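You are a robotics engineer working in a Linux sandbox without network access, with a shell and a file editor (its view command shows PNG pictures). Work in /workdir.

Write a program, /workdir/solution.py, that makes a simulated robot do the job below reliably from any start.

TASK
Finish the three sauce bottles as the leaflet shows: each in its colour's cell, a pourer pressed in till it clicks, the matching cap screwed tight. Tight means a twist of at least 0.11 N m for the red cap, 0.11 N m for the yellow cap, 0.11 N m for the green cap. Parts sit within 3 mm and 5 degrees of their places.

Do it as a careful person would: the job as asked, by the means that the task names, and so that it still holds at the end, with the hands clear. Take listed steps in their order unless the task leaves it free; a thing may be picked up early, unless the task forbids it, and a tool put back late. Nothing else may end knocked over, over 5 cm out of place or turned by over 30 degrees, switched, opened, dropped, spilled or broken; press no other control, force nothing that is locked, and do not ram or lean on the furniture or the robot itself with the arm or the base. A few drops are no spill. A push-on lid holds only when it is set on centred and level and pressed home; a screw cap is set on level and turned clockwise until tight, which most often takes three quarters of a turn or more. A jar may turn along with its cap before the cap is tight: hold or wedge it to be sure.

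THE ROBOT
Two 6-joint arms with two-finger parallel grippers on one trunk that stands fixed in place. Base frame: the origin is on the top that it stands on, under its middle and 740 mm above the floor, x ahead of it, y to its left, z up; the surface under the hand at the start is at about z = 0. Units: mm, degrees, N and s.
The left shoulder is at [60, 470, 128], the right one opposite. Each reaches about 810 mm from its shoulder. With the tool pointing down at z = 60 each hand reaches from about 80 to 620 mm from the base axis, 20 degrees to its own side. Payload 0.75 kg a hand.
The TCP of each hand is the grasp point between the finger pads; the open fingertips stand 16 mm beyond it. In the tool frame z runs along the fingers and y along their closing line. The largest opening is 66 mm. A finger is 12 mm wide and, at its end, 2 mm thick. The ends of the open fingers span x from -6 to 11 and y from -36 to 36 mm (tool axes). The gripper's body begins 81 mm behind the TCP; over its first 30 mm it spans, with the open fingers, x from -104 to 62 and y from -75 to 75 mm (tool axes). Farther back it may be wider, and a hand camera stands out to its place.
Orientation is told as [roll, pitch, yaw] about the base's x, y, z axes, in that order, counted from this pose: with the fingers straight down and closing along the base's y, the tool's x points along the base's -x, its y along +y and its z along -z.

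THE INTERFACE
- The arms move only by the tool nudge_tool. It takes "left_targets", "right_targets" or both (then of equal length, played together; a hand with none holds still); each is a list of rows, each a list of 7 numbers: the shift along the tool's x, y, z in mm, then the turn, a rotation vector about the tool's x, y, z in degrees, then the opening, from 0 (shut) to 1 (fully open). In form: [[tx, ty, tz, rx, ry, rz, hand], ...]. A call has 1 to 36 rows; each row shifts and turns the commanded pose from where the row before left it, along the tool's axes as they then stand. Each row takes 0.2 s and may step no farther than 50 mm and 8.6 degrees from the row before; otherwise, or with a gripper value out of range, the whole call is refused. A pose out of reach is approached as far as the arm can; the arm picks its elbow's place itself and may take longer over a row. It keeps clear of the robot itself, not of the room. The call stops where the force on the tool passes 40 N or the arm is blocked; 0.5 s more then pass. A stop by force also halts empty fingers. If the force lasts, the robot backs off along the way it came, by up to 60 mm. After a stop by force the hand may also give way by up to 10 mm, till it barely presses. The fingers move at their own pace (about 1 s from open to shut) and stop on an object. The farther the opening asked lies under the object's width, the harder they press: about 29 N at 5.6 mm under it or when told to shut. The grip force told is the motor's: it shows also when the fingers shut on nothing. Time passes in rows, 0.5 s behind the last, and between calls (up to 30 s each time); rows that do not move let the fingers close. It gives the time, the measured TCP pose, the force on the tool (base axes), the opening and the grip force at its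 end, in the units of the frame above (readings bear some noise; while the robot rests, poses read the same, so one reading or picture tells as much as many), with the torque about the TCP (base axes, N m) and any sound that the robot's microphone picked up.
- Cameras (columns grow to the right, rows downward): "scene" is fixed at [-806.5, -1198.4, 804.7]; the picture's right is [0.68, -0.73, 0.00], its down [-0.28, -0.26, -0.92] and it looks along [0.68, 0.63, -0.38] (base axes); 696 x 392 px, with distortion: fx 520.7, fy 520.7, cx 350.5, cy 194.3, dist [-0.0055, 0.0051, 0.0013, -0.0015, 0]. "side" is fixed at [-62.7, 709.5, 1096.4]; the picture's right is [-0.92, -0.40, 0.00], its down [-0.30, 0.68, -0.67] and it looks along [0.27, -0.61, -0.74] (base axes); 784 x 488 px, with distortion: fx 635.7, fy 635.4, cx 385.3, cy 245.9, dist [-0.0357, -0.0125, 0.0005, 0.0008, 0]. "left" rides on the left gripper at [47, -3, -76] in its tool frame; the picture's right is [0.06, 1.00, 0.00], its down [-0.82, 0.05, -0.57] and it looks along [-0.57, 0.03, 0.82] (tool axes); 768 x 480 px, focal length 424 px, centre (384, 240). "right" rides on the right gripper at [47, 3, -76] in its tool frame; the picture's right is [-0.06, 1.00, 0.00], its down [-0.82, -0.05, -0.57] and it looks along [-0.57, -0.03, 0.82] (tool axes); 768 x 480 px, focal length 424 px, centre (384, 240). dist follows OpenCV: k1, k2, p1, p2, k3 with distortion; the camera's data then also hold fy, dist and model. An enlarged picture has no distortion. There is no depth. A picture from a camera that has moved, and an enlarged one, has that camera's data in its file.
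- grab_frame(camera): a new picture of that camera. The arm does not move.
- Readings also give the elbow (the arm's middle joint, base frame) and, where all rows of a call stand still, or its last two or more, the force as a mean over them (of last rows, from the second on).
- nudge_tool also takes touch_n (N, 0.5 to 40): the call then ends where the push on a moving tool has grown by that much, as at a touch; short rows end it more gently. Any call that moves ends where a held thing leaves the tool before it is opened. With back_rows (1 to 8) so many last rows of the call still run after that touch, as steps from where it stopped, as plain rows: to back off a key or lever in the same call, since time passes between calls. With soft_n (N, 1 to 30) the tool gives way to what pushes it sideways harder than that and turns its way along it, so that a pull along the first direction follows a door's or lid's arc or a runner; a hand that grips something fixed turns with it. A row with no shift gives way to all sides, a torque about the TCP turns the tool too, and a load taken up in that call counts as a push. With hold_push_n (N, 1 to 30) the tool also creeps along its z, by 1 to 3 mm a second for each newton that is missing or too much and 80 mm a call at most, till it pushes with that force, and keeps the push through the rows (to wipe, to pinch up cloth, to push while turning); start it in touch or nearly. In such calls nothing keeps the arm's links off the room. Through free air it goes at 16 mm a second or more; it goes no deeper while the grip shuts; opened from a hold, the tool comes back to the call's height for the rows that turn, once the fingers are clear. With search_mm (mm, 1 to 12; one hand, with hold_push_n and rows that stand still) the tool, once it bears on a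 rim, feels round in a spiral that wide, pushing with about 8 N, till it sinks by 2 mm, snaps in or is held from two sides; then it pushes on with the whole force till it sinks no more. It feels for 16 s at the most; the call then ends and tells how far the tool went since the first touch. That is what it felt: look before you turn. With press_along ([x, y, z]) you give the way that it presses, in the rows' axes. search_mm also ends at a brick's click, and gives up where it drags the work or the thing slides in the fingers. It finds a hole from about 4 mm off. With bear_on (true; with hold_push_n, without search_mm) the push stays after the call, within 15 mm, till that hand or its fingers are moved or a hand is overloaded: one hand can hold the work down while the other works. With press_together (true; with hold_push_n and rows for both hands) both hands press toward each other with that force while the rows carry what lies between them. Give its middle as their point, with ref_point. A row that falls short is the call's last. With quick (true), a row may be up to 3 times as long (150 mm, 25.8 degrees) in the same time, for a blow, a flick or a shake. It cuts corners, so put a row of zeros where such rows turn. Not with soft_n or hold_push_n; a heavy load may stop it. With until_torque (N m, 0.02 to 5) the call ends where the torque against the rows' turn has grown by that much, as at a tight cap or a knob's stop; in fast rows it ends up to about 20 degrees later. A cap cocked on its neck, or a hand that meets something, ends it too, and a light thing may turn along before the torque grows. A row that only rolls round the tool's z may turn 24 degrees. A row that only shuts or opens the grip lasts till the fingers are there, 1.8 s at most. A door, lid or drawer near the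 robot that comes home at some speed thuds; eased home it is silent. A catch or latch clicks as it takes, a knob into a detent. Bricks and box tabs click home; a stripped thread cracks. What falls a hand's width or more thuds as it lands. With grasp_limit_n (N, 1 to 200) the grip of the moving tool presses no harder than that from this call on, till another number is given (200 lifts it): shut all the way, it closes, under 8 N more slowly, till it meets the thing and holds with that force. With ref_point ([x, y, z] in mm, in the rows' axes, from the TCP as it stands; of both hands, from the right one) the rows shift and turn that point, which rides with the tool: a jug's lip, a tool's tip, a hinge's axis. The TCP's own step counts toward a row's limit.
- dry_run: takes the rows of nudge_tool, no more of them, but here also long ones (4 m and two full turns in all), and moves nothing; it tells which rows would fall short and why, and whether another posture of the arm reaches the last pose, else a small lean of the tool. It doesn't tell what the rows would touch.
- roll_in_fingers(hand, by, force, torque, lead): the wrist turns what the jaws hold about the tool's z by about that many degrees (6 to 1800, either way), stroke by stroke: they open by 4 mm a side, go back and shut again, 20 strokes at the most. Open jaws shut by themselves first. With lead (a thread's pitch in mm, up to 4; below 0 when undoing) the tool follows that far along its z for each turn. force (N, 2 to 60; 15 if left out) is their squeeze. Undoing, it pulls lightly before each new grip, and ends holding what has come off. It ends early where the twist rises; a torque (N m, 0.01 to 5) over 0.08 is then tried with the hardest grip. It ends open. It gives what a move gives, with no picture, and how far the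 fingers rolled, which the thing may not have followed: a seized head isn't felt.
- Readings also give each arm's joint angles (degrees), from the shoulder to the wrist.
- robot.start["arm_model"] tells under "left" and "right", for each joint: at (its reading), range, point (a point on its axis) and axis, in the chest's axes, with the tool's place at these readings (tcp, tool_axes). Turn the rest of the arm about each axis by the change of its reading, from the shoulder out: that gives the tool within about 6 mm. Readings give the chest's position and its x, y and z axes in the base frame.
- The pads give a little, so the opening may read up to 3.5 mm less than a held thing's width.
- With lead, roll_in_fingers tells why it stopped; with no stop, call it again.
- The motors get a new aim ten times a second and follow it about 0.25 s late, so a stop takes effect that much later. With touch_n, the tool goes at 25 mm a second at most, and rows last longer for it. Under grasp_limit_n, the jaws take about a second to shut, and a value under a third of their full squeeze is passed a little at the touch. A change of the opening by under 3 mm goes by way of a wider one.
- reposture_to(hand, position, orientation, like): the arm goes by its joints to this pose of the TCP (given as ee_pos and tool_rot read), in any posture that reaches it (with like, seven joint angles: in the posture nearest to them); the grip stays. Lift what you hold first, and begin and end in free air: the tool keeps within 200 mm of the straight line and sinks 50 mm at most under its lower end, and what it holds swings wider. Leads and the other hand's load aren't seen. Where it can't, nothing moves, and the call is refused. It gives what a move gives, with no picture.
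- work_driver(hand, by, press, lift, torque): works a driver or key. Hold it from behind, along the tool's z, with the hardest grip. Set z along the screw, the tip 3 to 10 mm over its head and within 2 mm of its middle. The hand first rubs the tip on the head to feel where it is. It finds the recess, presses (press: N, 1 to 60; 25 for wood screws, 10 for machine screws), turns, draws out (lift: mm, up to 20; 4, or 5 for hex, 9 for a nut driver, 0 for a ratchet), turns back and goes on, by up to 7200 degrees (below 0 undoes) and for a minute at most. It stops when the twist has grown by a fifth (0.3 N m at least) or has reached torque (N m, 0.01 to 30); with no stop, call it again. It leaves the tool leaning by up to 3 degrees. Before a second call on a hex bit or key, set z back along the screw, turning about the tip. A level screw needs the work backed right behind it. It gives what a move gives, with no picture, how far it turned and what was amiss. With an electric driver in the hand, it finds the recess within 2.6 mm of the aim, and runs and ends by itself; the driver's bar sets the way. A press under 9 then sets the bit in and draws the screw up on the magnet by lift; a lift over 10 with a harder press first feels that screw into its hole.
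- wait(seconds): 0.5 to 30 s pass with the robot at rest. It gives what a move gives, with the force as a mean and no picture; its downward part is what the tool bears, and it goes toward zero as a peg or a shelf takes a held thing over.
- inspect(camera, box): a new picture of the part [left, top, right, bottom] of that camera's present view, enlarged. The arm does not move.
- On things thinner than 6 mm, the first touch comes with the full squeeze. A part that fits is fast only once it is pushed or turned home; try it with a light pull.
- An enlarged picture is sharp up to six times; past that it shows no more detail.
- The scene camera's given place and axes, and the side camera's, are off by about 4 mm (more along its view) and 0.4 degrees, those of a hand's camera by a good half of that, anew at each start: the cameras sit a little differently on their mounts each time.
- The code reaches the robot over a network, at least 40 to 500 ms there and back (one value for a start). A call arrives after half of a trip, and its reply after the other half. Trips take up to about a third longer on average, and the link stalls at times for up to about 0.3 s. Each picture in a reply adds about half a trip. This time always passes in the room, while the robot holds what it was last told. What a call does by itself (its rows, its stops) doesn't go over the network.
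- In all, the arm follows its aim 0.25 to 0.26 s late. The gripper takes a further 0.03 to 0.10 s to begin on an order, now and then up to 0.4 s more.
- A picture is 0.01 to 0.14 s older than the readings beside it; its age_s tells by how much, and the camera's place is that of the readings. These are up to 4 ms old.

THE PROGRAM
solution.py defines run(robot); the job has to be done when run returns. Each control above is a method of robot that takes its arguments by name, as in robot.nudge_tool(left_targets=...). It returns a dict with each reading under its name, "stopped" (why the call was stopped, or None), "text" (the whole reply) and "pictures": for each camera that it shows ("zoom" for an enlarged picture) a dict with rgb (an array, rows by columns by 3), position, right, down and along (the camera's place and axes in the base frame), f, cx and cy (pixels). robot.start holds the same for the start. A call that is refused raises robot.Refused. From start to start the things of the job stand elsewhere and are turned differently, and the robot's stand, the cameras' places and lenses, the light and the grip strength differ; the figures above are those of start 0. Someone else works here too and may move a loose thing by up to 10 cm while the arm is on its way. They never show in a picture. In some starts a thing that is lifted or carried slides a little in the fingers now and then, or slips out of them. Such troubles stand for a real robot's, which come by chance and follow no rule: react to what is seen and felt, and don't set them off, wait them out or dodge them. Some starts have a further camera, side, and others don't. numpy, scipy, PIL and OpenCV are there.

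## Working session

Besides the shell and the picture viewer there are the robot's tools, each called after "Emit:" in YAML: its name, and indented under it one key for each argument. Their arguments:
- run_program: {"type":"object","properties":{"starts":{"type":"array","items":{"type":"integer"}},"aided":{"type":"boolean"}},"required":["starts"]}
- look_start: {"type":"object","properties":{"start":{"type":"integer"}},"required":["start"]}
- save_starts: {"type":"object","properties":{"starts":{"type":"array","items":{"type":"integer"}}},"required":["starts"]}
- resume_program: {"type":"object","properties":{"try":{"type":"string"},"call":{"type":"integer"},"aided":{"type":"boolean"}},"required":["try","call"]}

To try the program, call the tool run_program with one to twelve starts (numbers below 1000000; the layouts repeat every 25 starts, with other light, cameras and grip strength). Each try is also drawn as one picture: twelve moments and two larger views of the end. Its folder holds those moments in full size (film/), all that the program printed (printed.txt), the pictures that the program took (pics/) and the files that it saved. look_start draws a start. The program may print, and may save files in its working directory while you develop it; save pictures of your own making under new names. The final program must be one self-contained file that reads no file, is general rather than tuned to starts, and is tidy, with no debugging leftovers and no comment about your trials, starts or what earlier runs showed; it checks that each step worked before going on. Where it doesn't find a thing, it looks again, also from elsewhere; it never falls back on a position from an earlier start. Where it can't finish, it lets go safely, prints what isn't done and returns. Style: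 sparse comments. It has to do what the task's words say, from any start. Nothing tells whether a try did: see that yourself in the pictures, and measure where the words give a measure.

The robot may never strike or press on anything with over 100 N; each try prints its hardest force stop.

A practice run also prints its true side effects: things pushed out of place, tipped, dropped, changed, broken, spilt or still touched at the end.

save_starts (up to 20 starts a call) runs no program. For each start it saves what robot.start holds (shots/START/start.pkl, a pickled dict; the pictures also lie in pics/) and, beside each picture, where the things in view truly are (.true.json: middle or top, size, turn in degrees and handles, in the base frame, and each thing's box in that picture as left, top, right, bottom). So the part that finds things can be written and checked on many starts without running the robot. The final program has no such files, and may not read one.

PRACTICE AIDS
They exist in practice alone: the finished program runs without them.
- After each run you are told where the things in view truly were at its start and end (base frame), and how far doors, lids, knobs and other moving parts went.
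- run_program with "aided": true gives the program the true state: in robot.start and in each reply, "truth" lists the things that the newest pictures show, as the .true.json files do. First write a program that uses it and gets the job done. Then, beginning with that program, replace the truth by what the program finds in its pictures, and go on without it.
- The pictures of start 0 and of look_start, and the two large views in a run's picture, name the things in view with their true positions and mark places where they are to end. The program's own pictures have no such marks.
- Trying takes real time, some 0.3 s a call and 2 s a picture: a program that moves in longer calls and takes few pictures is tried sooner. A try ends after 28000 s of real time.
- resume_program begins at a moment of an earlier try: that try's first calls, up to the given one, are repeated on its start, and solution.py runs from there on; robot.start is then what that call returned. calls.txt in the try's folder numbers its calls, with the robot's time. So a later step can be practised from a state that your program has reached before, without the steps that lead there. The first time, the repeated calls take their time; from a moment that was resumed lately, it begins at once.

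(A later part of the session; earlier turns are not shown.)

```bash
cd /workdir && cat src/j_job.py
```

```text
# ---------------------------------------------------------------- the job

LEAD, TIGHT = 3.3, .16


class Job(Rig):
    """Fits the parts one by one."""

    def take(self, arm, part, hold, tool, views):
        """Closes the fingers on a part, after a last look from just before it."""
        shape, way = part.shape, tool[:3, 2]
        self.go(arm, arm.reach(drawn_back(tool, shape, hold.T) @ pose(-UP * 12)), grip=hold.opening)
        views = views + [self.look(arm)]
        if part.seat is None:
            for view in views:
                view.place()
            fit = fit_part(views, part, part.T, (2, 2, 2, 3, 3, 3), (3, 2, 1, 1))
            if not fit or fit['last'] < .25:
                raise Trouble('it is not before the fingers')
            part.loose = levelled(fit['T'])
        tool = aligned(tool, hold.T, levelled(part.T), shape)
        arm.settle(drawn_back(tool, shape, hold.T), .5 + shape.width / 50, 3, way)
        arm.line(tool, 5)
        if 2.5 < gap(arm.tool, tool)[:3] @ way < 12:
            arm.line(tool @ pose(-UP * 1.5), 3)
        if norm(gap(arm.tool, tool)[:3]) > 4.5:
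            raise Trouble('the fingers did not get round it')
        reached = inv(arm.tool) @ tool
        arm.send([], grip=0, rest=3)
        if not shape.width - 4 < arm.opening < 1.025 * hold.width + 1.2:
            raise Trouble('the fingers did not close on it as they should')
        arm.held, arm.hold, arm.width = part, shifted(hold.T, reached[:3, 3] * [1, 0, 1]), hold.width

    def lift(self, arm):
        """Raises the held part clear of where it stands; gives a picture of it."""
        part = arm.held
        part.seat, part.loose, part.clicked, part.fastenings = None, part.T, False, 0
        sunk = part.shape.level + part.shape.entry - part.T[2, 3]
        arm.line(shifted(arm.tool, UP * (sunk + 12 if 0 < sunk < part.shape.entry + 5 else 30)), 5)
        return self.look(arm)

    def let_go(self, arm):
        """Opens the fingers and draws them back."""
        shape, hold = arm.held.shape, arm.hold
        arm.relax()
        arm.held = None
        arm.send([], grip=arm.opening + shape.opening - shape.width, rest=2)
        arm.line(drawn_back(arm.tool, shape, hold), 6)

    def set_down(self, arm, plan):
        """Sets the held part where it is best taken anew, or else where it came from."""
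        part = arm.held
        tool = plan.to_table(arm, Hold(arm.hold, 0, arm.width, arm.width + part.shape.opening - part.shape.width, 0))[1]
        tool = aligned(arm.tool, arm.hold, part.loose, part.shape) if tool is None else tool
        T = tool @ arm.hold
        self.go(arm, arm.reach(shifted(tool, UP * 30)))
        self.look(arm)
        tool = aligned(tool, arm.hold, T, part.shape)
        arm.line(shifted(tool, UP * 6), 6)
        arm.line(shifted(tool, -UP * 2.5), 1.5, rest=1)
        T = arm.tool @ arm.hold
        part.loose = standing(T) if T[2, 2] > .7 else T
        self.let_go(arm)

    def sight_place(self, part, view):
        """Where the held part must go, by a picture; None if that does not show."""
        place = self.caddy_in(view) @ part.home
        if part.shape is BOTTLE:
            return None if view.over_caddy is None else place
        below = part.beneath[-1].shape
        fit = find_top([view], below, shifted(place, UP * (below.level - part.shape.level)))
        seen = shifted(fit['T'], UP * (part.shape.level - below.level))
        return seen if fit['share'] > (.7 if below is BOTTLE else .9) and norm(gap(place, seen)[:3]) < 4 else None

    def line_up(self, arm, tool):
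        """Brings the held part to just over its place; gives the tool's pose for when it is home."""
        part, view, place = arm.held, self.look(arm), None
        shape, home = part.shape, self.room.caddy @ part.home
        if shape is BOTTLE:
            signs = apply(self.room.caddy, CADDY_SPOTS[EDGE_CLASS != PALE])
        else:
            signs = apply(home, lathe((8, 6), (16, 6), (24, 6))) + UP * 20 * (shape is CAP)
        for height in (60, 25, 95):
            self.go(arm, self.vantage(arm, view, shifted(tool, UP * (shape.entry + height)), signs))
            view = self.look(arm)
            seen = self.sight_place(part, view)
            place = place if seen is None else seen
            if place is not None and height == 25:
                break
        if place is None or norm(gap(home, place)[:3]) > 15:
            raise Trouble('its place is not where it was')
        self.go(arm, arm.reach(shifted(tool, UP * (shape.entry + 15))))
        for _ in range(3):
            hold = arm.hold
            if shape is CAP and (angle(hold[:3, 2], -UP) > 6 or norm(hold[:2, 3]) > 3):
                raise Trouble('it sits askew in the fingers')
            tool = aligned(tool, pose(hold[:3, 3], DOWN) if shape is CAP else hold, place, shape)
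            arm.settle(shifted(tool, UP * shape.entry), .6)
            self.look(arm)
            slide = (tool @ arm.hold - tool @ hold)[:3, 3]
            if part.clicked or norm(slide[:2]) < 1:
                return shifted(tool, -UP * slide[2])
        raise Trouble('it keeps sliding in the fingers')

    def lower(self, arm, tool, height, step=2.):
        """Lowers the tool to a height over a pose; tells by how much it stays above that pose."""
        arm.line(shifted(tool, UP * height), step, rest=1)
        return apply(arm.tool, arm.tip)[2] - apply(tool, arm.tip)[2]

    def enter(self, arm, tool):
        """Gets the held part over the rim of its place."""
        shape = arm.held.shape
        aim, low, high = {BOTTLE: (24, -9, 29), POURER: (3, -9, 6.5), CAP: (1, 3.5, 12)}[shape]
        for _ in range(2):
            tool = self.line_up(arm, tool)
            height = self.lower(arm, tool, aim)
            if height > high:
                height = self.lower(arm, tool, max(aim, height - 9))
            if low < height <= high:
                return tool
            arm.relax()
            arm.line(shifted(tool, UP * (shape.entry + 15)), 5)
        raise Trouble('it does not go in')

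    def press(self, arm):
        """Pushes the held pourer down till it clicks."""
        light = arm.force[2]
        for _ in range(16):
            if arm.held.clicked or arm.force[2] - light > 28:
                break
            if arm.send([shifted(arm.command, -UP * 2.5)], rest=1)['stopped']:
                break
        return arm.held.clicked

    def stroke(self, arm):
        """The angles between which the wrist is free to roll."""
        rolls = np.arange(-165, 166, 10.)
        free = self.room.clearance(arm, [np.r_[arm.q[:5], roll] for roll in rolls], CAP.opening, arm.held.beneath)
        runs = ndimage.label(free > min(7, free.max() - 1))[0]
        return rolls[runs == runs[np.argmin(abs(rolls - arm.q[5]) + 999 * (runs == 0))]][[0, -1]]

    def regrip(self, arm, roll):
        """Takes the cap anew with the wrist at that angle; gives the twist felt on the way there."""
        arm.relax()
        arm.send([], grip=CAP.opening - 5, rest=2)
        arm.roll(roll - arm.q[5], 8)
        twist = arm.twist
        arm.send([], grip=0, rest=3)
        return twist

    def tighten(self, arm, idle):
        """Turns on by small steps; tells whether the cap holds against a twist well over the idle one."""
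        twists = []
        for _ in range(12):
            arm.roll(1.5, 1, rest=1)
            twists.append(arm.twist - idle)
            if len(twists) > 1 and np.mean(twists[-2:]) > TIGHT + .08:
                return True
            if len(twists) > 3 and np.mean(twists[-2:]) < .05:
                return False
        return np.mean(twists[-5:]) > TIGHT

    def screw(self, arm):
        """Turns the held cap down, stroke by stroke, till it is tight."""
        (low, high), idle, turned = self.stroke(arm), [], 0
        while turned < 1500:
            if arm.q[5] > high - 35:
                idle.append(-self.regrip(arm, low))
            before, usual = arm.q[5], np.median(idle or [.1])
            stopped = arm.roll(min(high - 20 - before, 100), 5, LEAD, until_torque=.1)['stopped']
            turned += max(arm.q[5] - before, 10)
            if not stopped and arm.twist < usual + .08:
                idle.append(arm.twist)
            elif self.tighten(arm, usual):
                return True
        return False

    def unscrew(self, arm):
        """Turns the held cap back till it is off its thread."""
        low, high = self.stroke(arm)
        for _ in range(int(np.ceil(900 / max(high - low, 90)))):
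            self.regrip(arm, high)
            arm.roll(low - arm.q[5], 5, LEAD)

    def fasten(self, arm, tool):
        """Takes the held part home from within the rim, and lets go; tells whether it clicked or came tight."""
        part, fast = arm.held, True
        part.seat, part.fastenings = part.home, part.fastenings + 1
        if part.shape is BOTTLE:
            self.lower(arm, tool, -2, 3)
        else:
            fast = self.press(arm) if part.shape is POURER else self.screw(arm)
        self.let_go(arm)
        self.calibration.new_place(self.room.caddy, 1.5)
        return fast

    def advance(self, part):
        """One grasp: fits a part, or brings it to where the next grasp can."""
        if part.T is None:
            self.find_again(part)
        if part.shape is BOTTLE and part.at_home:
            part.done = True
            return
        arm = Plan(self.arms, part).choose()[0]
        views = self.examine(arm, part) if part.seat is None else []
        plan = Plan(self.arms, part)
        taker, hold, tool = plan.choose(arm)
        if taker is not arm:
            return
        self.take(arm, part, hold, tool, views)
        cocked = part.shape is CAP and part.seat is not None and (part.fastenings > 1 or not part.upright)
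        if cocked:
            self.unscrew(arm)
        if cocked or part.seat is None or part.shape is BOTTLE:
            self.lift(arm)
            tool = plan.to_place(arm, hold._replace(T=arm.hold))[1]
            if tool is None:
                self.set_down(arm, plan)
                return
            tool = self.enter(arm, tool)
        fast = self.fasten(arm, tool)
        if not self.find_seat(arm, part):
            part.lose(part.centre)
            raise Trouble('it is not in its place')
        part.done = fast and part.at_home
        if not part.done:
            raise Trouble('it is not home')

    def free_hands(self, part):
        """After a trouble, lets go of the part where that is safe, and backs off."""
        for arm in [arm for arm in self.arms if arm not in self.parked]:
            arm.relax()
            if not arm.held:
                arm.send([], grip=max(arm.opening + 8, part.shape.opening), rest=2)
                arm.line(arm.tool @ pose(-UP * 40), 6)
            elif part.seat is not None:
                self.let_go(arm)
            else:
                arm.line(shifted(arm.tool, UP * 40), 5)
                self.set_down(arm, Plan(self.arms, part))

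    def put_down_here(self, arm):
        """The last resort: lowers the held part onto whatever is under it."""
        part = arm.held
        points = apply(arm.tool @ arm.hold, part.shape.points)
        drops = np.arange(0, points[:, 2].min())
        free = self.room.distance(points - UP * drops[:, None, None], [part]).min(1) > 1
        arm.line(shifted(arm.tool, -UP * np.cumprod(free).sum()), 4)
        part.lose(arm.tool[:3, 3])
        self.let_go(arm)

    def attempt(self, what, step, *arguments):
        try:
            step(*arguments)
            return True
        except (Trouble, self.robot.Refused) as trouble:
            print(f'{what}: {trouble}')
            return False

    def finish(self, part):
        """One round of attempts at a part."""
        part.rounds, troubles = part.rounds + 1, 0
        if part.rounds > 1 and part.loose is not None and part.seat is None:
            self.attempt('survey', self.survey)
        for _ in range(8):
            if not self.attempt(part, self.advance, part):
                troubles += 1
                any(self.attempt(part, self.free_hands, part) for _ in range(3))
                for arm in [arm for arm in self.arms if arm.held]:
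                    self.attempt(part, self.put_down_here, arm)
            if part.done or troubles == 3:
                return

    def next_part(self):
        """Bottles go first, then pourers, then caps, each time the easiest; what keeps failing waits till the end."""
        def urgency(part):
            return part.rounds > 1, ORDER.index(part.shape), part.rounds

        parts = [part for part in self.room.parts
                 if not part.done and part.rounds < 3 and len(part.beneath) == ORDER.index(part.shape)]
        parts = [part for part in parts if urgency(part) == min(map(urgency, parts))]
        return min(parts, key=lambda part: np.inf if part.T is None else Plan(self.arms, part).prospect(part.T),
                   default=None)

    def work(self):
        if any(self.attempt('survey', self.survey) for _ in range(3)):
            while not any(arm.held for arm in self.arms) and (part := self.next_part()):
                self.finish(part)
        for arm in self.arms:
            self.attempt('parking', self.park, arm)
        left = [str(part) for part in self.room.parts if not part.done]
        print('Not done: ' + ', '.join(left) if left else 'All three bottles are finished.')


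def run(robot):
    Job(robot).work()
```

```bash
cd /workdir && cat src/i_rig.py
```

```text
# ---------------------------------------------------------------- looking about

SURVEY, HOLLOW = [(330, 430), (210, 170), (420, 170)], .15


def levelled(T):
    """Takes a pose that is all but upright to be so."""
    return pose(T[:3, 3], swing(T[:3, 2], UP) @ T[:3, :3]) if angle(T[:3, 2], UP) < 4.5 else T


def flipped(T, shape):
    return T @ about(shape.middle, rx(180))


def hollowness(view, T):
    """How much darker than its rim the foot of a cap is; None if it doesn't show."""
    rim, inside = apply(T, ring(13.6, 0)), apply(T, lathe((3, 0), (6, 0), (9, 0)))
    if unit(view.T[:3, 3] - T[:3, 3]) @ T[:3, 2] > -.35 or (view.labels_at(rim) == HIDDEN).mean() > .2:
        return None
    rim, inside = [sample(view.rgb, view.project(P)[None])[0].max(1) + 10. for P in (rim, inside)]
    return float(np.log(np.median(rim) / np.percentile(inside, 30)))


class Rig:
    """Both arms, and what their cameras show."""

    def __init__(self, robot):
        self.robot, self.room, self.surveys = robot, Room(), 0
        self.arms = [Arm(side, self, robot.start) for side in ('left', 'right')]
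        self.calibration, self.parked = Calibration(self.arms), []

    def call(self, name, **arguments):
        reply = getattr(self.robot, name)(**arguments)
        for arm in self.arms:
            arm.read(reply)
            if arm.held and re.search('heard:.*(snap|click)', reply['text']):
                arm.held.clicked = True
        return reply

    def move(self, arm, q, **options):
        for step in (40, 20, 12):
            vias = None if q is None else self.room.route(arm, q)
            if vias is None:
                raise Trouble('no clear way')
            if not arm.swing_to(vias, step, rest=1, **options)['stopped']:
                return
            arm.line(shifted(arm.tool, UP * 40))
        raise Trouble('stopped on the way')

    def park(self, arm):
        if arm not in self.parked:
            self.move(arm, arm.joints_for(pose([230, -430 * arm.sign, 280], DOWN)), grip=FULL_OPEN)
            self.parked.append(arm)

    def go(self, arm, q, **options):
        """Takes an arm to joint angles, with the other one out of the way."""
        self.park(self.arms[arm is self.arms[0]])
        self.parked = [other for other in self.parked if other is not arm]
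        self.move(arm, q, **options)

    def look(self, arm):
        view = arm.look()
        if arm.held:
            self.watch_hold(arm, view)
        self.watch_caddy(view)
        return view

    def watch_hold(self, arm, view):
        """Measures how the part sits in the fingers, and hides it in the picture."""
        part, tool, hold, best = arm.held, view.tool, arm.hold, .3
        down = unit(-tool[2, :3] * [1, 0, 1])
        axes = np.kron(np.eye(2), tool[:3, :3] @ swing(UP, down))
        for slide, pitch in itertools.product((0, 3, 6, 10), (0, -4, 4, -8, 8) if part.shape is BOTTLE else [0]):
            slid = int(bool(slide or pitch))
            fit = fit_part([view], part, tool @ pose(down * slide, ry(pitch)) @ hold,
                           axes * (.25, .4, .5 + slid / 2, .4, .5 + slid / 2, .6), (3, 2, 1.5, 1, 1)[1 - slid:], .5,
                           swell=1.5)
            merit = fit['share'] - .04 * slid - .005 * abs(pitch) if fit else 0
            if merit > best:
                best, arm.hold = merit, inv(tool) @ fit['T']
        for points, _ in part.shape.pieces:
            view.hide(cv2.convexHull(view.project(apply(tool @ arm.hold, points)).astype(np.float32)))

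    def watch_caddy(self, view):
        """Notes where the picture shows the caddy, and learns the arm's errors from it."""
        found, calibration = spot_caddy(view), self.calibration
        fit = calibration.places and fit_caddy(view, inv(calibration.caddy) @ view.T, (12, 8, 4, 2, 2))
        if found and (not fit or found['count'] > fit['count'] + 10):
            fit = found
        if fit and fit['whole']:
            if not calibration.places or calibration.weigh(view, fit)[0] > 40 > 2 * calibration.weigh(view, fit, True)[0]:
                calibration.new_place(on_table(view.T @ inv(fit['camera'])))
                calibration.add(view, fit)
            elif not view.arm.held and calibration.weigh(view, fit)[0] < 40:
                calibration.add(view, fit)
            self.room.caddy = calibration.caddy
            view.place()
        if fit and fit['fair']:
            surprise, camera = calibration.weigh(view, fit)
            view.over_caddy = camera if surprise < 40 else None

    def caddy_in(self, view):
        """The caddy's pose as it is seen from a view."""
        return self.room.caddy if view.over_caddy is None else view.T @ inv(view.over_caddy)

    def visit(self, arm, point, distance, merit, floor):
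        """Takes a picture of a point from the clear posture of most merit; None if there is none."""
        for scale in (1, 1.3, 1.7):
            options = sorted(outlooks(arm, point, distance * scale), key=lambda option: -merit(*option))
            for q, _ in options:
                if (arm.tool_at(q)[2, 3] > floor and self.room.clearance(arm, [q])[0] > 30
                        and self.room.route(arm, q) is not None):
                    self.go(arm, q, grip=None if arm.held else FULL_OPEN)
                    return self.look(arm)
        return None

    def vantage(self, arm, view, tool, points):
        """Joint angles level with a pose, from which points show past the fingers and their load as they are in view."""
        def merit(q):
            T = arm.tool_at(q)
            return (view.labels_at(points, T @ inv(view.tool) @ view.T) != HIDDEN).mean() - .002 * norm(gap(T, tool))

        qs = [arm.reach(shifted(tool, d), 15) for d in grid(*[range(-96, 97, 12)] * 2, [0])]
        qs = sorted((q for q in qs if q is not None), key=merit, reverse=True)
        return next((q for q in qs if self.room.clearance(arm, [q])[0] > 12), None)

    def inspect(self, arm, point, distance, count, floor=0):
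        """Pictures of a point from different sides."""
        views = []

        def merit(q, sight):
            apart = min([45] + [angle(sight, point - view.T[:3, 3]) for view in views])
            return apart - .15 * travel(q, arm.q) - max(angle(sight, -UP) - 28, 0)

        for _ in range(count):
            views += filter(None, [self.visit(arm, point, distance, merit, floor)])
        for view in views:
            view.place()
        return views

    def calibrate(self, arm):
        """Looks at the caddy from the postures that tell most about an arm's errors."""
        tried = []

        def merit(q, _):
            apart = min([25] + [travel(q, other) for other in tried])
            return self.calibration.gain(arm, q) - .02 * travel(q, arm.q) + .3 * apart

        while len(tried) < 4 or len(tried) < 11 and sum(s[0] is arm for s in self.calibration.sightings) < 7:
            self.visit(arm, self.room.caddy[:3, 3] + UP * CADDY_TOP, (300, 250)[len(tried) % 2], merit, 170)
            tried.append(arm.q)

    def survey(self):
        """Looks over the whole table, each time from other places, and finds all that is loose on it."""
        room, views, offset = self.room, [], rz(140 * self.surveys)[:, 0] * 50 * bool(self.surveys)
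        for arm in sorted(self.arms, key=lambda arm: abs(arm.tool[1, 3]), reverse=True):
            own = [view for x, y in SURVEY for view in self.inspect(arm, offset + (x, -arm.sign * y, 0), 400, 3, 170)]
            if not self.surveys and len(own) > 3:
                arm.fingers = find_fingers(own)
            views += own
        self.surveys += 1
        if room.caddy is None:
            raise Trouble('the caddy was not found')
        for arm in sorted(self.arms, key=lambda arm: arm in self.parked):
            if sum(s[0] is arm for s in self.calibration.sightings) < 7 or room.seen is None:
                self.calibrate(arm)
        for view in views:
            view.place()
        map_table(room, views)
        search, loose = Search(room, views, TABLE_LOW, TABLE_HIGH), [part for part in room.parts if part.seat is None]
        for part in loose:
            part.loose = None
        for part in loose:
            part.loose = search.find(part)
        pourers = sorted((part for part in loose if part.shape is POURER and part.T is not None),
                         key=lambda part: (room.caddy @ part.home)[1, 3])
        for part, T in zip(pourers, sorted((part.T for part in pourers), key=lambda T: T[1, 3])):
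            part.loose = T
        map_cloths(room, views)

    def find_seat(self, arm, part):
        """Looks for a part at its place and measures how it sits there; tells whether it is there."""
        shape, home = part.shape, part.home
        views = self.inspect(arm, apply(self.room.caddy @ home, UP * shape.height * .8), 170 + shape.height / 3, 3, 165)
        if not views:
            raise Trouble('its place cannot be seen')
        caddy = self.caddy_in(views[-1])
        if shape is POURER:
            fits = [find_top(views, shape, caddy @ home, np.arange(-1.5, 12, .5))]
        else:
            fits = [fit_part(views, part, caddy @ shifted(home, UP * up), (2, 2, 4, 3, 3, 5), (5, 3, 2, 1, 1))
                    for up in (0, 6, 12)]
        fit = max(filter(None, fits), key=lambda fit: fit['share'], default=dict(share=0))
        if fit['share'] < {BOTTLE: .3, POURER: .85, CAP: .45}[shape]:
            return False
        part.seat = inv(caddy) @ fit['T']
        return True

    def find_again(self, part):
        """Looks for a part at its place if it was lost near there, about where it was lost, and then everywhere."""
        if part.lost_at is not None:
            near = np.clip(part.lost_at * [1, 1, 0], [150, -500, 0], [520, 500, 0])
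            arm = self.arms[int(near[1] < 0)]
            if norm((self.room.caddy @ part.home)[:2, 3] - near[:2]) < 100 and self.find_seat(arm, part):
                return
            views = self.inspect(arm, near, 340, 4, 150)
            part.loose = Search(self.room, views, near[:2] - 170, near[:2] + 170).find(part)
        if part.loose is None:
            self.survey()
        if part.loose is None:
            raise Trouble('not found')

    def examine(self, arm, part):
        """Measures a loose part from close by; gives the pictures."""
        shape, before = part.shape, part.centre
        views = self.inspect(arm, before + UP * 8, 160 + .7 * shape.height, 3, 100 + before[2])
        guesses = [part.T, flipped(part.T, shape)]
        if shape is not BOTTLE:
            guesses += [pose(before - R @ shape.middle, R) for R in resting_ways(shape)]
        fit = best_fit(views, part, guesses, (8, 5, 3, 2, 1, 1))
        if not fit or fit['share'] < shape.sure * (.7 if norm(apply(fit['T'], shape.middle) - before) < 4 else 1):
            part.lose(before)
            raise Trouble('it is not where it was')
        part.loose = fit['T']
        if shape is CAP:
            part.loose = self.open_end_first(arm, part, views)
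        return views

    def open_end_first(self, arm, part, views):
        """A cap's pose, with its foot at the open end."""
        ends = [part.T, flipped(part.T, CAP)]
        for _ in range(3):
            shown = [[h for h in (hollowness(view, T) for view in views) if h is not None] for T in ends]
            if any(shown):
                foot, top = [np.mean(values) if values else HOLLOW for values in shown]
                return ends[int(top > foot)]
            views += filter(None, [self.visit(arm, part.centre, 190, lambda q, sight: abs(sight @ part.T[:3, 2]), 80)])
        raise Trouble('its open end does not show')
```

```bash
cd /workdir && cat src/d_move.py src/f_room.py
```

```text
class Arm(Kinematics):
    """Moves one arm. Each joint sticks within a band about its command; load tells where in it, -1 to 1."""

    def __init__(self, side, rig, start):
        super().__init__(side, start)
        self.rig, self.bias, self.grip, self.load = rig, np.zeros(3), 1., np.zeros(6)
        self.held, self.hold, self.width = None, None, 0
        self.read(start)
        self.command = self.told.copy()
        camera = camera_pose(start['pictures'][side])
        self.mount = pose([46.95, 2.7 * self.sign, -75.6], self.told[:3, :3].T @ camera[:3, :3])

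    def read(self, reply):
        R = Rotation.from_euler('xyz', reply[self.side + '_tool_rot'], degrees=True).as_matrix() @ DOWN
        self.told = pose(reply[self.side + '_ee_pos'] - self.bias, R)
        self.q = self.solve(self.told)[0]
        self.opening = reply[self.side + '_finger_gap']
        self.force = np.array(reply.get(self.side + '_mean force', reply[self.side + '_force']), float)
        self.twist = -float(R[:, 2] @ reply[self.side + '_ft_torque'])

    @property
    def tool(self):
        return self.corrected(self.told, self.joint_axes(self.q)) @ self.fingers

    @property
    def aim(self):
        return self.q + wrap(self.solve(self.command)[0] - self.q)

    @property
    def tip(self):
        """In the tool's frame, the foot of what it holds, or else the fingers' ends."""
        return self.hold[:3, 3] if self.held else UP * TIP

    def reach(self, T, most=10., margin=2.):
        """Like joints_for, but the tool leans about its tip towards the shoulder where that brings T within reach."""
        axis = unit(cross(UP, self.shoulder - T[:3, 3]))
        leans = (about(apply(T, self.tip), turn(axis * lean)) @ T for lean in np.arange(0, most, .3))
        return self.joints_for(next((T for T in leans if self.rough_joints(T)[1] >= SPARE), T), margin, SPARE)

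    def slack(self, q):
        """Half the width of each joint's band."""
        reach = norm((self.joint_axes(q)[2][:3, 3] - self.shoulder)[:2])
        return np.array([.13, .5 + reach / 750, .4, .1, .2, .07])

    def look(self):
        view = View(self.rig.robot.grab_frame(camera=self.side)['pictures'][self.side], self)
        step = .3 * (self.told[:3, 3] - (view.told @ inv(self.mount))[:3, 3])
        self.bias = self.bias + step
        self.told, self.command = shifted(self.told, -step), shifted(self.command, -step)
        self.q = self.solve(self.told)[0]
        return view

    def send(self, aims, grip=None, rest=0, **options):
        """Leads the command through poses, one row each unless the step is too long."""
        self.grip = self.grip if grip is None else float(np.clip(grip / FULL_OPEN, 0, 1))
        path = [self.command]
        for aim in aims:
            first, d = path[-1], gap(path[-1], aim)
            n = int(max(norm(d[:3]) // 48, norm(d[3:]) // 8.4)) + 1
            path += [moved(first, d * (k + 1) / n) for k in range(n)]
        path += path[-1:] * rest
        while True:
            steps = [inv(a) @ b for a, b in zip(path[:36], path[1:37])]
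            rows = [[*D[:3, 3].tolist(), *turn_of(D[:3, :3]).tolist(), self.grip] for D in steps]
            reply = self.rig.call('nudge_tool', **{self.side + '_targets': rows}, **options)
            path = path[len(rows):]
            self.command = self.told.copy() if reply['stopped'] else path[0]
            if reply['stopped']:
                self.load[:] = 0
            if self.held and not self.grip and self.opening < self.held.shape.width - 5:
                self.held.lose(self.tool[:3, 3])
                self.held = None
                raise Trouble('it slipped out of the fingers')
            if reply['stopped'] or len(path) == 1:
                return reply

    def relax(self):
        """Takes the command back to where the arm is, so that it stops pressing."""
        self.send([self.told], rest=1)
        self.load[:] = 0

    def roll(self, by, step, lead=0., **options):
        """Turns the wrist, advancing by lead for each full turn."""
        turns = np.linspace(0, by, int(abs(by) / step) + 2)[1:]
        return self.send([self.command @ pose(UP * lead * a / 360, rz(a)) for a in turns], **options)

    def play(self, aims, **options):
        """Leads the command through joint angles."""
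        slack, last = self.slack(aims[-1]), self.aim
        for aim in aims:
            self.load, last = np.clip(self.load + (aim - last) / slack, -1, 1), aim
        return self.send([self.joint_axes(aim)[2] for aim in aims], **options)

    def follow(self, qs, **options):
        """Goes through joint angles, a row each, taking up the slack where a joint turns back."""
        middle = self.aim - self.q - self.load * self.slack(self.q)
        load, last, aims = self.load, self.q, []
        for q in qs:
            slack = self.slack(q)
            load, last = np.clip(load + 3 * (q - last) / slack, -1, 1), q
            aims.append(q + middle + load * slack)
        return self.play(aims, **options)

    def swing_to(self, qs, step=40., **options):
        """Goes through free air, straight in joint space to each of qs."""
        lag = self.load * self.slack(self.q)
        if abs(self.aim - self.q - lag).max() > 1.6:
            self.command = self.joint_axes(self.q + lag)[2]
        path = [self.q]
        for q in qs:
            first = path[-1]
            tips = [self.joint_axes(first + (q - first) * t)[2] for t in np.linspace(0, 1, 7)]
            n = int(sum(max(norm(d[:3]) / step, norm(d[3:]) / 7.5) for d in map(gap, tips, tips[1:]))) + 1
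            path += [first + (q - first) * (k + 1) / n for k in range(n)]
        return self.follow(path[1:], **options)

    def line(self, T, step=10., **options):
        """Goes straight to T, or as far as the arm reaches."""
        first = self.tool
        d = gap(first, T)
        n = int(max(norm(d[:3]) / step, norm(d[3:]) / 6)) + 1
        qs = [self.reach(moved(first, d * (k + 1) / n), margin=1) for k in range(n)]
        qs = np.array([q for q in qs if q is not None] or [self.q])
        qs[:, 1] = np.clip(qs[:, 1], *sorted([self.q[1], qs[-1, 1]]))
        return self.follow(qs, **options)

    def settle(self, T, across, along=1.5, way=-UP):
        """Repeats a short run-up to T, with every joint turning one way, till the tip is about that near its place."""
        goal = self.reach(T, margin=1)
        if goal is None:
            raise Trouble('out of reach')
        T = self.tool_at(goal)
        for k, ease in enumerate([1, 1, 1, 1.2, 1.4, 1.6, 1.8, 2.1, 2.5, 3]):
            miss = (apply(T, self.tip) - apply(self.tool, self.tip)) / ease
            if norm(cross(miss, way)) < across and abs(miss @ way) < along and norm(gap(self.tool, T)[3:]) < 1.2 * ease:
                return
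            joints, slack = self.joint_axes(goal), self.slack(goal)
            rate = np.linalg.solve(self.jacobian(joints, joints[2][:3, 3]), np.r_[way, 0, 0, 0])
            sense = np.where(rate < -.01, -1., 1.)
            sense[1] = 1
            end = self.aim + (goal - self.q) * (1 if k < 2 else .7) + (sense - self.load) * slack
            back = sense * np.maximum(2.4 * slack + .3, np.minimum(6 * abs(rate), 2))
            self.play([end - back * share for share in (1, 1, .6, .3, .12, .03, 0)])
        raise Trouble('the hand does not come to rest where it should')


# ---------------------------------------------------------------- the room

def finger_points():
    levels = [-57, -48, -38, -29, -21, -14, -7, 0, 6, 11, 16]
    sections = zip(levels, np.interp(levels, [-50, -38, -20, 0, 16], [-28, -22, -15, -7, -1.5]),
                   np.interp(levels, [-50, -38, -20, 0, 16], [28, 22, 17, 12, 9]),
                   np.interp(levels, [-48, -40, -20, 0, 16], [45, 27, 18, 9, 2]))
    return np.array([(x, y, z, 0) for z, a, b, thick in sections for x in (a, (a + b) / 2, b) for y in (0, thick)])


FINGER = finger_points()
# Balls (x, y, z, radius) that cover the rail, the two cameras and the wrist.
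PALM = np.array([(x, y, -88, 22) for x in (-23, 17) for y in (-63, -32, 0, 32, 63)] +
                [(51, -12, -82, 18), (51, 12, -82, 18), (-96, 0, -116, 33), (-62, 0, -116, 33)] +
                [(0, 0, z, 46) for z in (-130, -165, -200)], float)
LEAFLET_LEAN, CLOTH_TOP = 26., 50.


def hand_balls(opening):
    finger = FINGER + [0, opening / 2, 0, 0]
    return np.concatenate([finger, finger * [1, -1, 1, 1], PALM])


def solid_distance(points, solids):
    """Signed distance to the nearest of boxes (pose, three half sizes) and cylinders (pose, radius, half height)."""
    frames = np.array([T for T, _ in solids])
    halves = np.array([half if len(half) == 3 else (half[0], np.inf, half[1]) for _, half in solids])
    axes = frames[:, :3, :3].transpose(2, 0, 1)
    x, y, z = abs(axes @ points.reshape(-1, 3).T - (axes * frames[:, :3, 3]).sum(2, keepdims=True))
    x = np.where(np.isinf(halves[:, 1:2]), np.sqrt(x * x + y * y), x)
    x, y, z = x - halves[:, :1], y - halves[:, 1:2], z - halves[:, 2:]
    outside = np.sqrt(np.maximum(x, 0) ** 2 + np.maximum(y, 0) ** 2 + np.maximum(z, 0) ** 2)
    return (outside + np.minimum(np.maximum(np.maximum(x, y), z), 0)).min(0).reshape(points.shape[:-1])


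class Room:
    """What is known to stand on the table."""

    def __init__(self):
        self.caddy, self.leaflet, self.cloth, self.seen, self.boards = None, None, None, None, []
        self.parts = [Part(self, shape, cell) for shape in (CAP, BOTTLE, POURER) for cell in COLOURS]

    def solids(self, skip=()):
        """The leaflet's frame has its origin amid its foot line and x pointing away from the robot."""
        foot, width = (pose([465, 0, 0]), 370) if self.leaflet is None else (self.leaflet, 214)
        found = [(pose(), (58, 75)), (pose(), (38, 130)), (pose([-10, 0, 0]), (28, 700)),
                 (foot @ pose(R=ry(LEAFLET_LEAN)) @ pose([60, 0, 130]), (64, width, 172))]
        found += [(pose([55, y, 0]), half) for y in (-470, 470) for half in ((110, 25), (75, 170))] + self.boards
        if self.caddy is not None:
            found.append((self.caddy @ pose(UP * CADDY_TOP / 2), (*CADDY_HALF, CADDY_TOP / 2)))
        for part in self.parts:
            if part.T is not None and part not in skip:
                found += part.shape.solids_at(part.T)
        return found

    def distance(self, points, skip=(), cloth=False):
        """From each point to the nearest thing other than the table; a cloth counts as 8 mm away at the least."""
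        d = solid_distance(points, self.solids(skip))
        if cloth and self.cloth is not None:
            d = np.minimum(d, np.maximum(map_at(self.cloth, points), points[..., 2] - CLOTH_TOP) + 8)
        return d

    def clearance(self, arm, qs, opening=None, skip=()):
        """How near hand, forearm and load come to anything at each set of joint angles.

        With an opening given the hand is at work: then its load, and the table under its fingers, don't count.
        """
        balls = hand_balls(opening or arm.opening)
        if arm.held and not opening:
            load = arm.held.shape.balls
            balls = np.r_[balls, np.c_[apply(arm.hold, load[:, :3]), load[:, 3]]]
        points = []
        for q in qs:
            joints = arm.joint_axes(q)
            forearm = np.linspace(joints[0][2], joints[0][3], 6)[1:5]
            points.append(np.r_[apply(arm.corrected(joints[2], joints) @ arm.fingers, balls[:, :3]), forearm])
        points, radii = np.array(points), np.r_[balls[:, 3], np.full(4, 40)]
        height = np.where(bool(opening) & (radii == 0), np.inf, points[..., 2])
        return (np.minimum(self.distance(points, (*skip, arm.held), True), height) - radii).min(1)

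    def leeway(self, arm, qs):
        """By how much a way through joint angles keeps its distance; less is asked of it near its ends."""
        path = [qs[0]]
        for a, b in zip(qs, qs[1:]):
            n = int(abs((b - a) / [2.5, 2.5, 3, 7, 7, 12]).max()) + 1
            path += [a + (b - a) * (k + 1) / n for k in range(n)]
        tips = np.array([arm.joint_axes(q)[2][:3, 3] for q in path])
        d = self.clearance(arm, path)
        asked = np.minimum(d[0] + .15 * np.linalg.norm(tips - tips[0], axis=1),
                           d[-1] + .15 * np.linalg.norm(tips - tips[-1], axis=1))
        return (d - np.minimum(asked, 24) + 2).min()

    def route(self, arm, goal):
        """Joint angles that lead to goal by the lowest clear way, or None."""
        best = -10, None
        for first, last in ((0, 0), (0, 50), (50, 0), (50, 50), (110, 0), (0, 110), (110, 110), (180, 60),
                            (60, 180), (180, 180), (260, 260)):
            vias = [raised(arm, arm.q, first), raised(arm, goal, last), goal]
            vias = [q for q in vias if q is not None]
            leeway = self.leeway(arm, [arm.q] + vias)
            if leeway >= 0:
                return vias
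            best = max(best, (leeway, vias), key=lambda pair: pair[0])
        return best[1]


def raised(arm, q, height):
    """Joint angles with the hand that much higher, drawn in as far as it must be."""
    T = arm.tool_at(q)
    inward = unit((arm.shoulder - T[:3, 3]) * [1, 1, 0])
    for back in (0, .15, .3, .5, .8) if height else ():
        q = arm.joints_for(shifted(T, (UP + inward * back) * height))
        if q is not None:
            return q
    return None


ATTITUDES = [rz(yaw) @ ry(-tilt) @ rx(roll) @ DOWN for yaw in range(-150, 151, 30)
             for tilt in (-15, 0, 18) for roll in (-20, 0, 20)]
SIGHT = unit([-.4, 0, .92])


def outlooks(arm, point, distance):
    """The reachable postures that show a point from that far, each with its line of sight."""
    facing = rz(heading(point - arm.shoulder))
    for R in ATTITUDES:
        R = facing @ R
        q = arm.joints_for(pose(point - R @ (SIGHT * distance + arm.mount[:3, 3]), R), 6)
        if q is not None:
            yield q, R @ SIGHT


def travel(a, b):
    return abs((a - b) * [1, 1, 1, .6, .6, .4]).max()
```

```bash
cd /workdir && cat src/b_view.py
```

```text
# ---------------------------------------------------------------- pictures

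def tones(rgb):
    """Red against green, green against blue, brightest and dimmest channel; overexposure is made up for."""
    r, g, b = np.moveaxis(rgb, -1, 0)
    g = g + 45 * np.clip((g - 247) / 7, 0, 1)
    r = r + np.maximum(1.25 * g - r, 0) * np.clip((r - 247) / 7, 0, 1)
    return (np.log((r + 4) / (g + 4)), np.log((g + 11) / (b + 11)),
            np.maximum(np.maximum(r, g), b), np.minimum(np.minimum(r, g), b))


def amber(u, top):
    """Above zero for yellow, below for green; green sauce in the shade comes near to yellow in hue."""
    return u - np.maximum(.52 - top / 520, .08)


def classify(rgb):
    """Gives each pixel a colour class."""
    u, v, top, _ = tones(cv2.GaussianBlur(rgb, (0, 0), .8))
    labels = np.full(u.shape, WOOD, np.uint8)
    labels[u + v < .58] = PALE
    labels[(u > .68) & (u > v + .2)] = RED
    labels[(v > .68) & (v > u + .38)] = YELLOW
    labels[(amber(u, top) < 0) & (v > u + .35) & (v > .2)] = GREEN
    labels[(u < 0) & (v < -.1)] = BLUE
    labels[(top < 62) & (labels != GREEN) & (labels != RED) | (top < 25)] = DARK
    return labels


def likeness(rgb, colours):
    """How well each row of pixels suits its class, from 0 to 1."""
    u, v, top, low = tones(rgb)
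    suits = [np.minimum((.85 - np.log((top + 10) / (low + 10))) / .4, (top - 35) / 40),
             np.minimum(u - .55, u - v - .05) / .25,
             np.minimum(np.minimum(v - .5, v - u - .2), 2 * amber(u, top) + .36) / .3,
             np.minimum(.2 - amber(u, top), v - u - .2) / .3]
    return np.clip(np.select([colours[:, None] == c for c in (PALE, RED, YELLOW, GREEN)], suits), 0, 1)


def sample(image, xy, nearest=False):
    xy = np.clip(xy, -9999, 9999).astype(np.float32)
    if nearest:
        return cv2.remap(image, xy, None, cv2.INTER_NEAREST, borderValue=HIDDEN)
    return cv2.remap(image, xy, None, cv2.INTER_LINEAR, borderMode=cv2.BORDER_REPLICATE)


def camera_pose(picture):
    axes = np.c_[picture['right'], picture['down'], picture['along']]
    return pose(picture['position'], Rotation.from_matrix(axes).as_matrix())


# One finger as the hand camera sees it; y counts outward from its pad.
FINGER_OUTLINE = np.array([(9, 0, 15.7), (-1.4, 0, 15.7), (-22.5, 5.3, -49), (0, 70, -62), (29.5, 70, -47),
                           (29.5, 18, -47), (19, 27, -38), (9, 1.5, 15.7)])


class View:
    """One picture of a hand camera, with the readings that place it."""

    def __init__(self, picture, arm):
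        self.arm, self.opening = arm, arm.opening
        self.rgb, self.f = picture['rgb'], picture['f']
        self.centre = np.array([picture['cx'], picture['cy']]) - .5
        self.told, self.joints = camera_pose(picture), arm.joint_axes(arm.q)
        self.place()
        self.sort_pixels()
        self.over_caddy = None

    def place(self):
        self.T = self.arm.corrected(self.told @ inv(self.arm.mount), self.joints) @ self.arm.mount

    @property
    def tool(self):
        return self.T @ inv(self.arm.mount) @ self.arm.fingers

    def sort_pixels(self):
        self.labels = classify(self.rgb.astype(np.float32))
        for side in (-1, 1):
            self.hide(self.project(apply(self.tool, (FINGER_OUTLINE + [0, self.opening / 2, 0]) * [1, side, 1])))

    def hide(self, polygon):
        polygon = [polygon.round().astype(np.int32)]
        cv2.fillPoly(self.labels, polygon, HIDDEN)
        cv2.polylines(self.labels, polygon, True, HIDDEN, 5)

    def project(self, points, T=None):
        T = self.T if T is None else T
        d = (points - T[:3, 3]) @ T[:3, :3]
        return d[..., :2] / np.maximum(d[..., 2:], 1.) * self.f + self.centre

    def rays(self, xy):
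        xy = np.atleast_2d(xy)
        return np.c_[(xy - self.centre) / self.f, np.ones(len(xy))] @ self.T[:3, :3].T

    def on_level(self, xy, z):
        d = self.rays(xy)
        return self.T[:3, 3] + d * ((z - self.T[2, 3]) / np.minimum(d[:, 2], -1e-3))[:, None]

    def labels_at(self, points, T=None):
        xy = self.project(points, T)
        return sample(self.labels, xy.reshape(-1, xy.shape[-2], 2), True).reshape(xy.shape[:-1])

    def normals(self, points, along, out, T=None):
        """The pixels of points on edges, and the edges' normals there, pointing the way of out."""
        xy = self.project(points, T)
        along = self.project(points + along * .5, T) - xy
        normals = np.c_[along[:, 1], -along[:, 0]] / (np.linalg.norm(along, axis=1)[:, None] + 1e-9)
        return xy, normals * np.sign(((self.project(points + out * .5, T) - xy) * normals).sum(1))[:, None]

    def slopes(self, points, normals, origin, T=None):
        """How far points move along picture normals for a small motion about origin."""
        T = self.T if T is None else T
        d = (points - T[:3, 3]) @ T[:3, :3]
        g = np.c_[normals, -(normals * d[:, :2]).sum(1) / d[:, 2]] * (self.f / d[:, 2:]) @ T[:3, :3].T
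        return np.c_[g, np.cross(points - origin, g) * RAD]

    def edges(self, xy, normals, inside, outside, reach):
        """Finds along each normal where an inside class gives way to an outside one (bit masks)."""
        steps = np.arange(-reach - 4, reach + 5.)
        bits = 1 << sample(self.labels, xy[:, None] + normals[:, None] * steps[:, None], True).astype(int)
        a, b = (bits & inside[:, None] > 0) * 1., (bits & outside[:, None] > 0) * 1.
        n = 2 * reach + 1
        score = sum(a[:, k:k + n] + b[:, k + 6:k + 6 + n] for k in range(3))
        score += .1 * (a[:, 3:3 + n] - a[:, 5:5 + n]) - .2 * abs(steps[4:-4]) / reach
        return score.max(1) > 4.5, self.sharpen(xy, normals, steps[4 + score.argmax(1)])

    def borders(self, xy, normals, colours, reach, plain):
        """Finds along each normal where a part's colour ends; plain is the weight of any other step in colour."""
        steps = np.arange(-reach - 3, reach + 4.)
        line = sample(self.rgb, xy[:, None] + normals[:, None] * steps[:, None]).astype(np.float32)
        line = (line[:, 1:] + line[:, :-1]) / 2
        like, level = likeness(line, colours), np.log(line + 25)
        score = like[:, :-5] - like[:, 5:]
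        score += plain * np.minimum(np.linalg.norm(level[:, 1:-4] - level[:, 4:-1], axis=2) / .5, 1)
        best = (score + .3 * (like[:, 2:-3] - like[:, 3:-2]) - .15 * abs(steps[3:-3]) / reach).argmax(1)
        return score[np.arange(len(xy)), best] > .35, self.sharpen(xy, normals, steps[3 + best])

    def sharpen(self, xy, normals, coarse):
        fine = np.arange(-3, 3.01, .25)
        line = sample(self.rgb, xy[:, None] + normals[:, None] * (coarse[:, None] + fine)[..., None]).astype(float)
        first, last = line[:, :3].mean(1), line[:, -3:].mean(1)
        step = first - last
        share = ((line - last[:, None]) * step[:, None]).sum(2) / ((step ** 2).sum(1)[:, None] + 1)
        return coarse - 3.125 + np.clip(share, 0, 1).sum(1) * .25

    def behind(self, caddy, points):
        """Which points the caddy's top hides."""
        eye = self.T[:3, 3]
        d = points - eye
        crossing = (eye - caddy[:3, 3] + d * (CADDY_TOP - eye[2]) / np.minimum(d[..., 2:], -1)) @ caddy[:3, :2]
        return (points[..., 2] < CADDY_TOP + 1) & (abs(crossing) < CADDY_HALF + 2).all(-1)


def find_fingers(views):
    """Where the fingers stand in the frame that the camera is taken to ride in."""
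    view, camera = views[0], views[0].arm.mount
    grey = np.log(np.mean([v.rgb.mean(2) for v in views], 0).astype(np.float32) + 20)
    lines, edges = [(0, 1, .2, .8, (0, -1, 0)), (7, 6, .02, .3, (1, 0, 0)), (1, 2, .03, .2, (0, -1, 0))], []
    for side, (i, j, t0, t1, away) in itertools.product((-1, 1), lines):
        a, b = (FINGER_OUTLINE[[i, j]] + [0, FULL_OPEN / 2, 0]) * [1, side, 1]
        edges += [(a + t * (b - a), unit(b - a), np.multiply(away, [1, side, 1])) for t in np.linspace(t0, t1, 12)]
    points, along, out = np.moveaxis(edges, 1, 0)
    shifts = grid(*[np.arange(-14, 14.1)] * 3)
    inside, outside = [sample(grey, view.project(points + out * d + shifts[:, None], camera)) for d in (-1, 1)]
    shift = shifts[np.minimum(outside - inside, .5).mean(1).argmax()]
    for reach in (10, 6, 4, 3):
        P = points + shift
        xy, normals = view.normals(P, along, out, camera)
        steps = np.arange(-reach, reach + .1, .25)
        line = sample(grey, xy[:, None] + normals[:, None] * steps[:, None])
        off = steps[ndimage.gaussian_filter1d(line, 3, 1, order=1).argmax(1)]
        A, x = view.slopes(P, normals, P, camera)[:, :3], np.zeros(3)
        for _ in range(8):
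            w = 1 / (1 + ((off - A @ x) / (.4 * reach)) ** 2)
            x = np.linalg.solve(A.T @ (A * w[:, None]) + np.eye(3), A.T @ (w * off))
        shift = shift + x
    return pose(shift)


# ---------------------------------------------------------------- the caddy

CELL_X = {RED: -76., YELLOW: 0., GREEN: 76.}
CADDY_HALF, CADDY_TOP, MARK_Z, MARK_Y = np.array([116., 44.]), 46., 46.6, 34.5


def rectangle_edges(centre, half, counts):
    points, normals = [], []
    for k, sign in itertools.product((0, 1), (-1, 1)):
        for t in np.linspace(-1, 1, counts[1 - k] + 2)[1:-1]:
            p, n = np.array(centre, float), np.zeros(3)
            p[k] += sign * half[k]
            p[1 - k] += t * half[1 - k]
            n[k] = sign
            points.append(p)
            normals.append(n)
    return np.array(points), np.array(normals)


def caddy_edges():
    parts = [(*rectangle_edges((x, y, MARK_Z), (18, 5.5), (9, 3)), colour)
             for colour, x in CELL_X.items() for y in (-MARK_Y, MARK_Y)]
    parts.append((*rectangle_edges((0, 0, CADDY_TOP), CADDY_HALF, (24, 12)), PALE))
    return (np.concatenate([p[0] for p in parts]), np.concatenate([p[1] for p in parts]),
            np.concatenate([np.full(len(p[0]), p[2]) for p in parts]))


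EDGE_AT, EDGE_OUT, EDGE_CLASS = caddy_edges()
CADDY_SPOTS = EDGE_AT - 3 * EDGE_OUT


def fit_caddy(view, camera, reaches):
    """Refines the camera's pose in the caddy's frame on the edges of the marks and of the top."""
    mark = EDGE_CLASS != PALE
    start, bias, origin = camera, np.zeros(2), np.array([0, 0, CADDY_TOP])
    weak = np.diag(1 / np.array([40., 40, 40, 10, 10, 10, .3, .4]) ** 2)
    for reach in reaches:
        xy, normals = view.normals(EDGE_AT, np.cross(UP, EDGE_OUT), EDGE_OUT, camera)
        ok, off = view.edges(xy, normals, 1 << EDGE_CLASS, np.where(mark, 1 << PALE, 1 << WOOD), reach)
        ok &= mark | (((camera[:3, 3] - EDGE_AT) * EDGE_OUT).sum(1) < 0)
        if (ok & mark).sum() < 12:
            return None
        A = np.c_[view.slopes(EDGE_AT, normals, origin, camera), mark, ~mark][ok]
        drift = np.r_[gap(pose(origin), inv(camera @ inv(start)) @ pose(origin)), bias]
        y = off[ok] - A[:, 6:] @ bias
        x = np.zeros(8)
        for _ in range(6):
            w = 1 / (1 + ((y - A @ x) / (.2 * reach)) ** 2) / .7 ** 2
            H = A.T @ (A * w[:, None])
            x = np.linalg.solve(H + weak, A.T @ (w * y) - weak @ drift)
        camera = inv(moved(pose(origin), x) @ pose(-origin)) @ camera
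        bias = bias + x[6:]
    info = H[:6, :6] - H[:6, 6:] @ np.linalg.solve(H[6:, 6:] + weak[6:, 6:], H[6:, :6])
    good = abs(y - A @ x) < 1
    rows = np.bincount(EDGE_AT[ok][good & mark[ok], 1] > 0, minlength=2)
    return dict(camera=camera, info=info, count=good.sum(), fair=rows.sum() >= 24 and good.mean() > .7,
                whole=rows.sum() >= 60 and rows.min() >= 16 and good.mean() > .8)


def spot_caddy(view):
    """Looks for the caddy anywhere in a picture; gives the fit, or None."""
    blobs = []
    for colour in COLOURS:
        n, _, stats, centres = cv2.connectedComponentsWithStats((view.labels == colour).astype(np.uint8))
        for k in range(1, n):
            p = view.on_level(centres[k], MARK_Z)[0]
            d = p - view.T[:3, 3]
            area = stats[k, 4] * (d @ view.T[:3, 2]) ** 3 / view.f ** 2 / abs(d[2])
            if 150 < area < 750 and norm(d) < 600:
                blobs.append((colour, p))
    guesses = []
    for (c1, p1), (c2, p2) in itertools.combinations(blobs, 2):
        for y1, y2 in itertools.product((-MARK_Y, MARK_Y), repeat=2):
            a, b = np.array([CELL_X[c1], y1, MARK_Z]), np.array([CELL_X[c2], y2, MARK_Z])
            scale = norm(p2 - p1) / max(norm(b - a), 1)
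            if not .8 < scale < 1.25:
                continue
            R = rz(heading(p2 - p1) - heading(b - a))
            camera = inv(pose(p1 - R @ a, R)) @ view.T
            camera[:3, 3] = a + (camera[:3, 3] - a) / scale
            hits = view.labels_at(CADDY_SPOTS, camera) == EDGE_CLASS
            guesses.append((hits[EDGE_CLASS != PALE].sum() + .3 * hits[EDGE_CLASS == PALE].sum(), camera))
    best = None
    for _, camera in sorted(guesses, key=lambda g: -g[0])[:4]:
        fit = fit_caddy(view, camera, (16, 12, 8, 4, 2, 2))
        if fit and fit['whole'] and (not best or fit['count'] > best['count']):
            T = view.T @ inv(fit['camera'])
            if angle(T[:3, 2], UP) < 12 and abs(fit['camera'][2, 3] - view.T[2, 3]) < 35:
                best = fit
    return best
```

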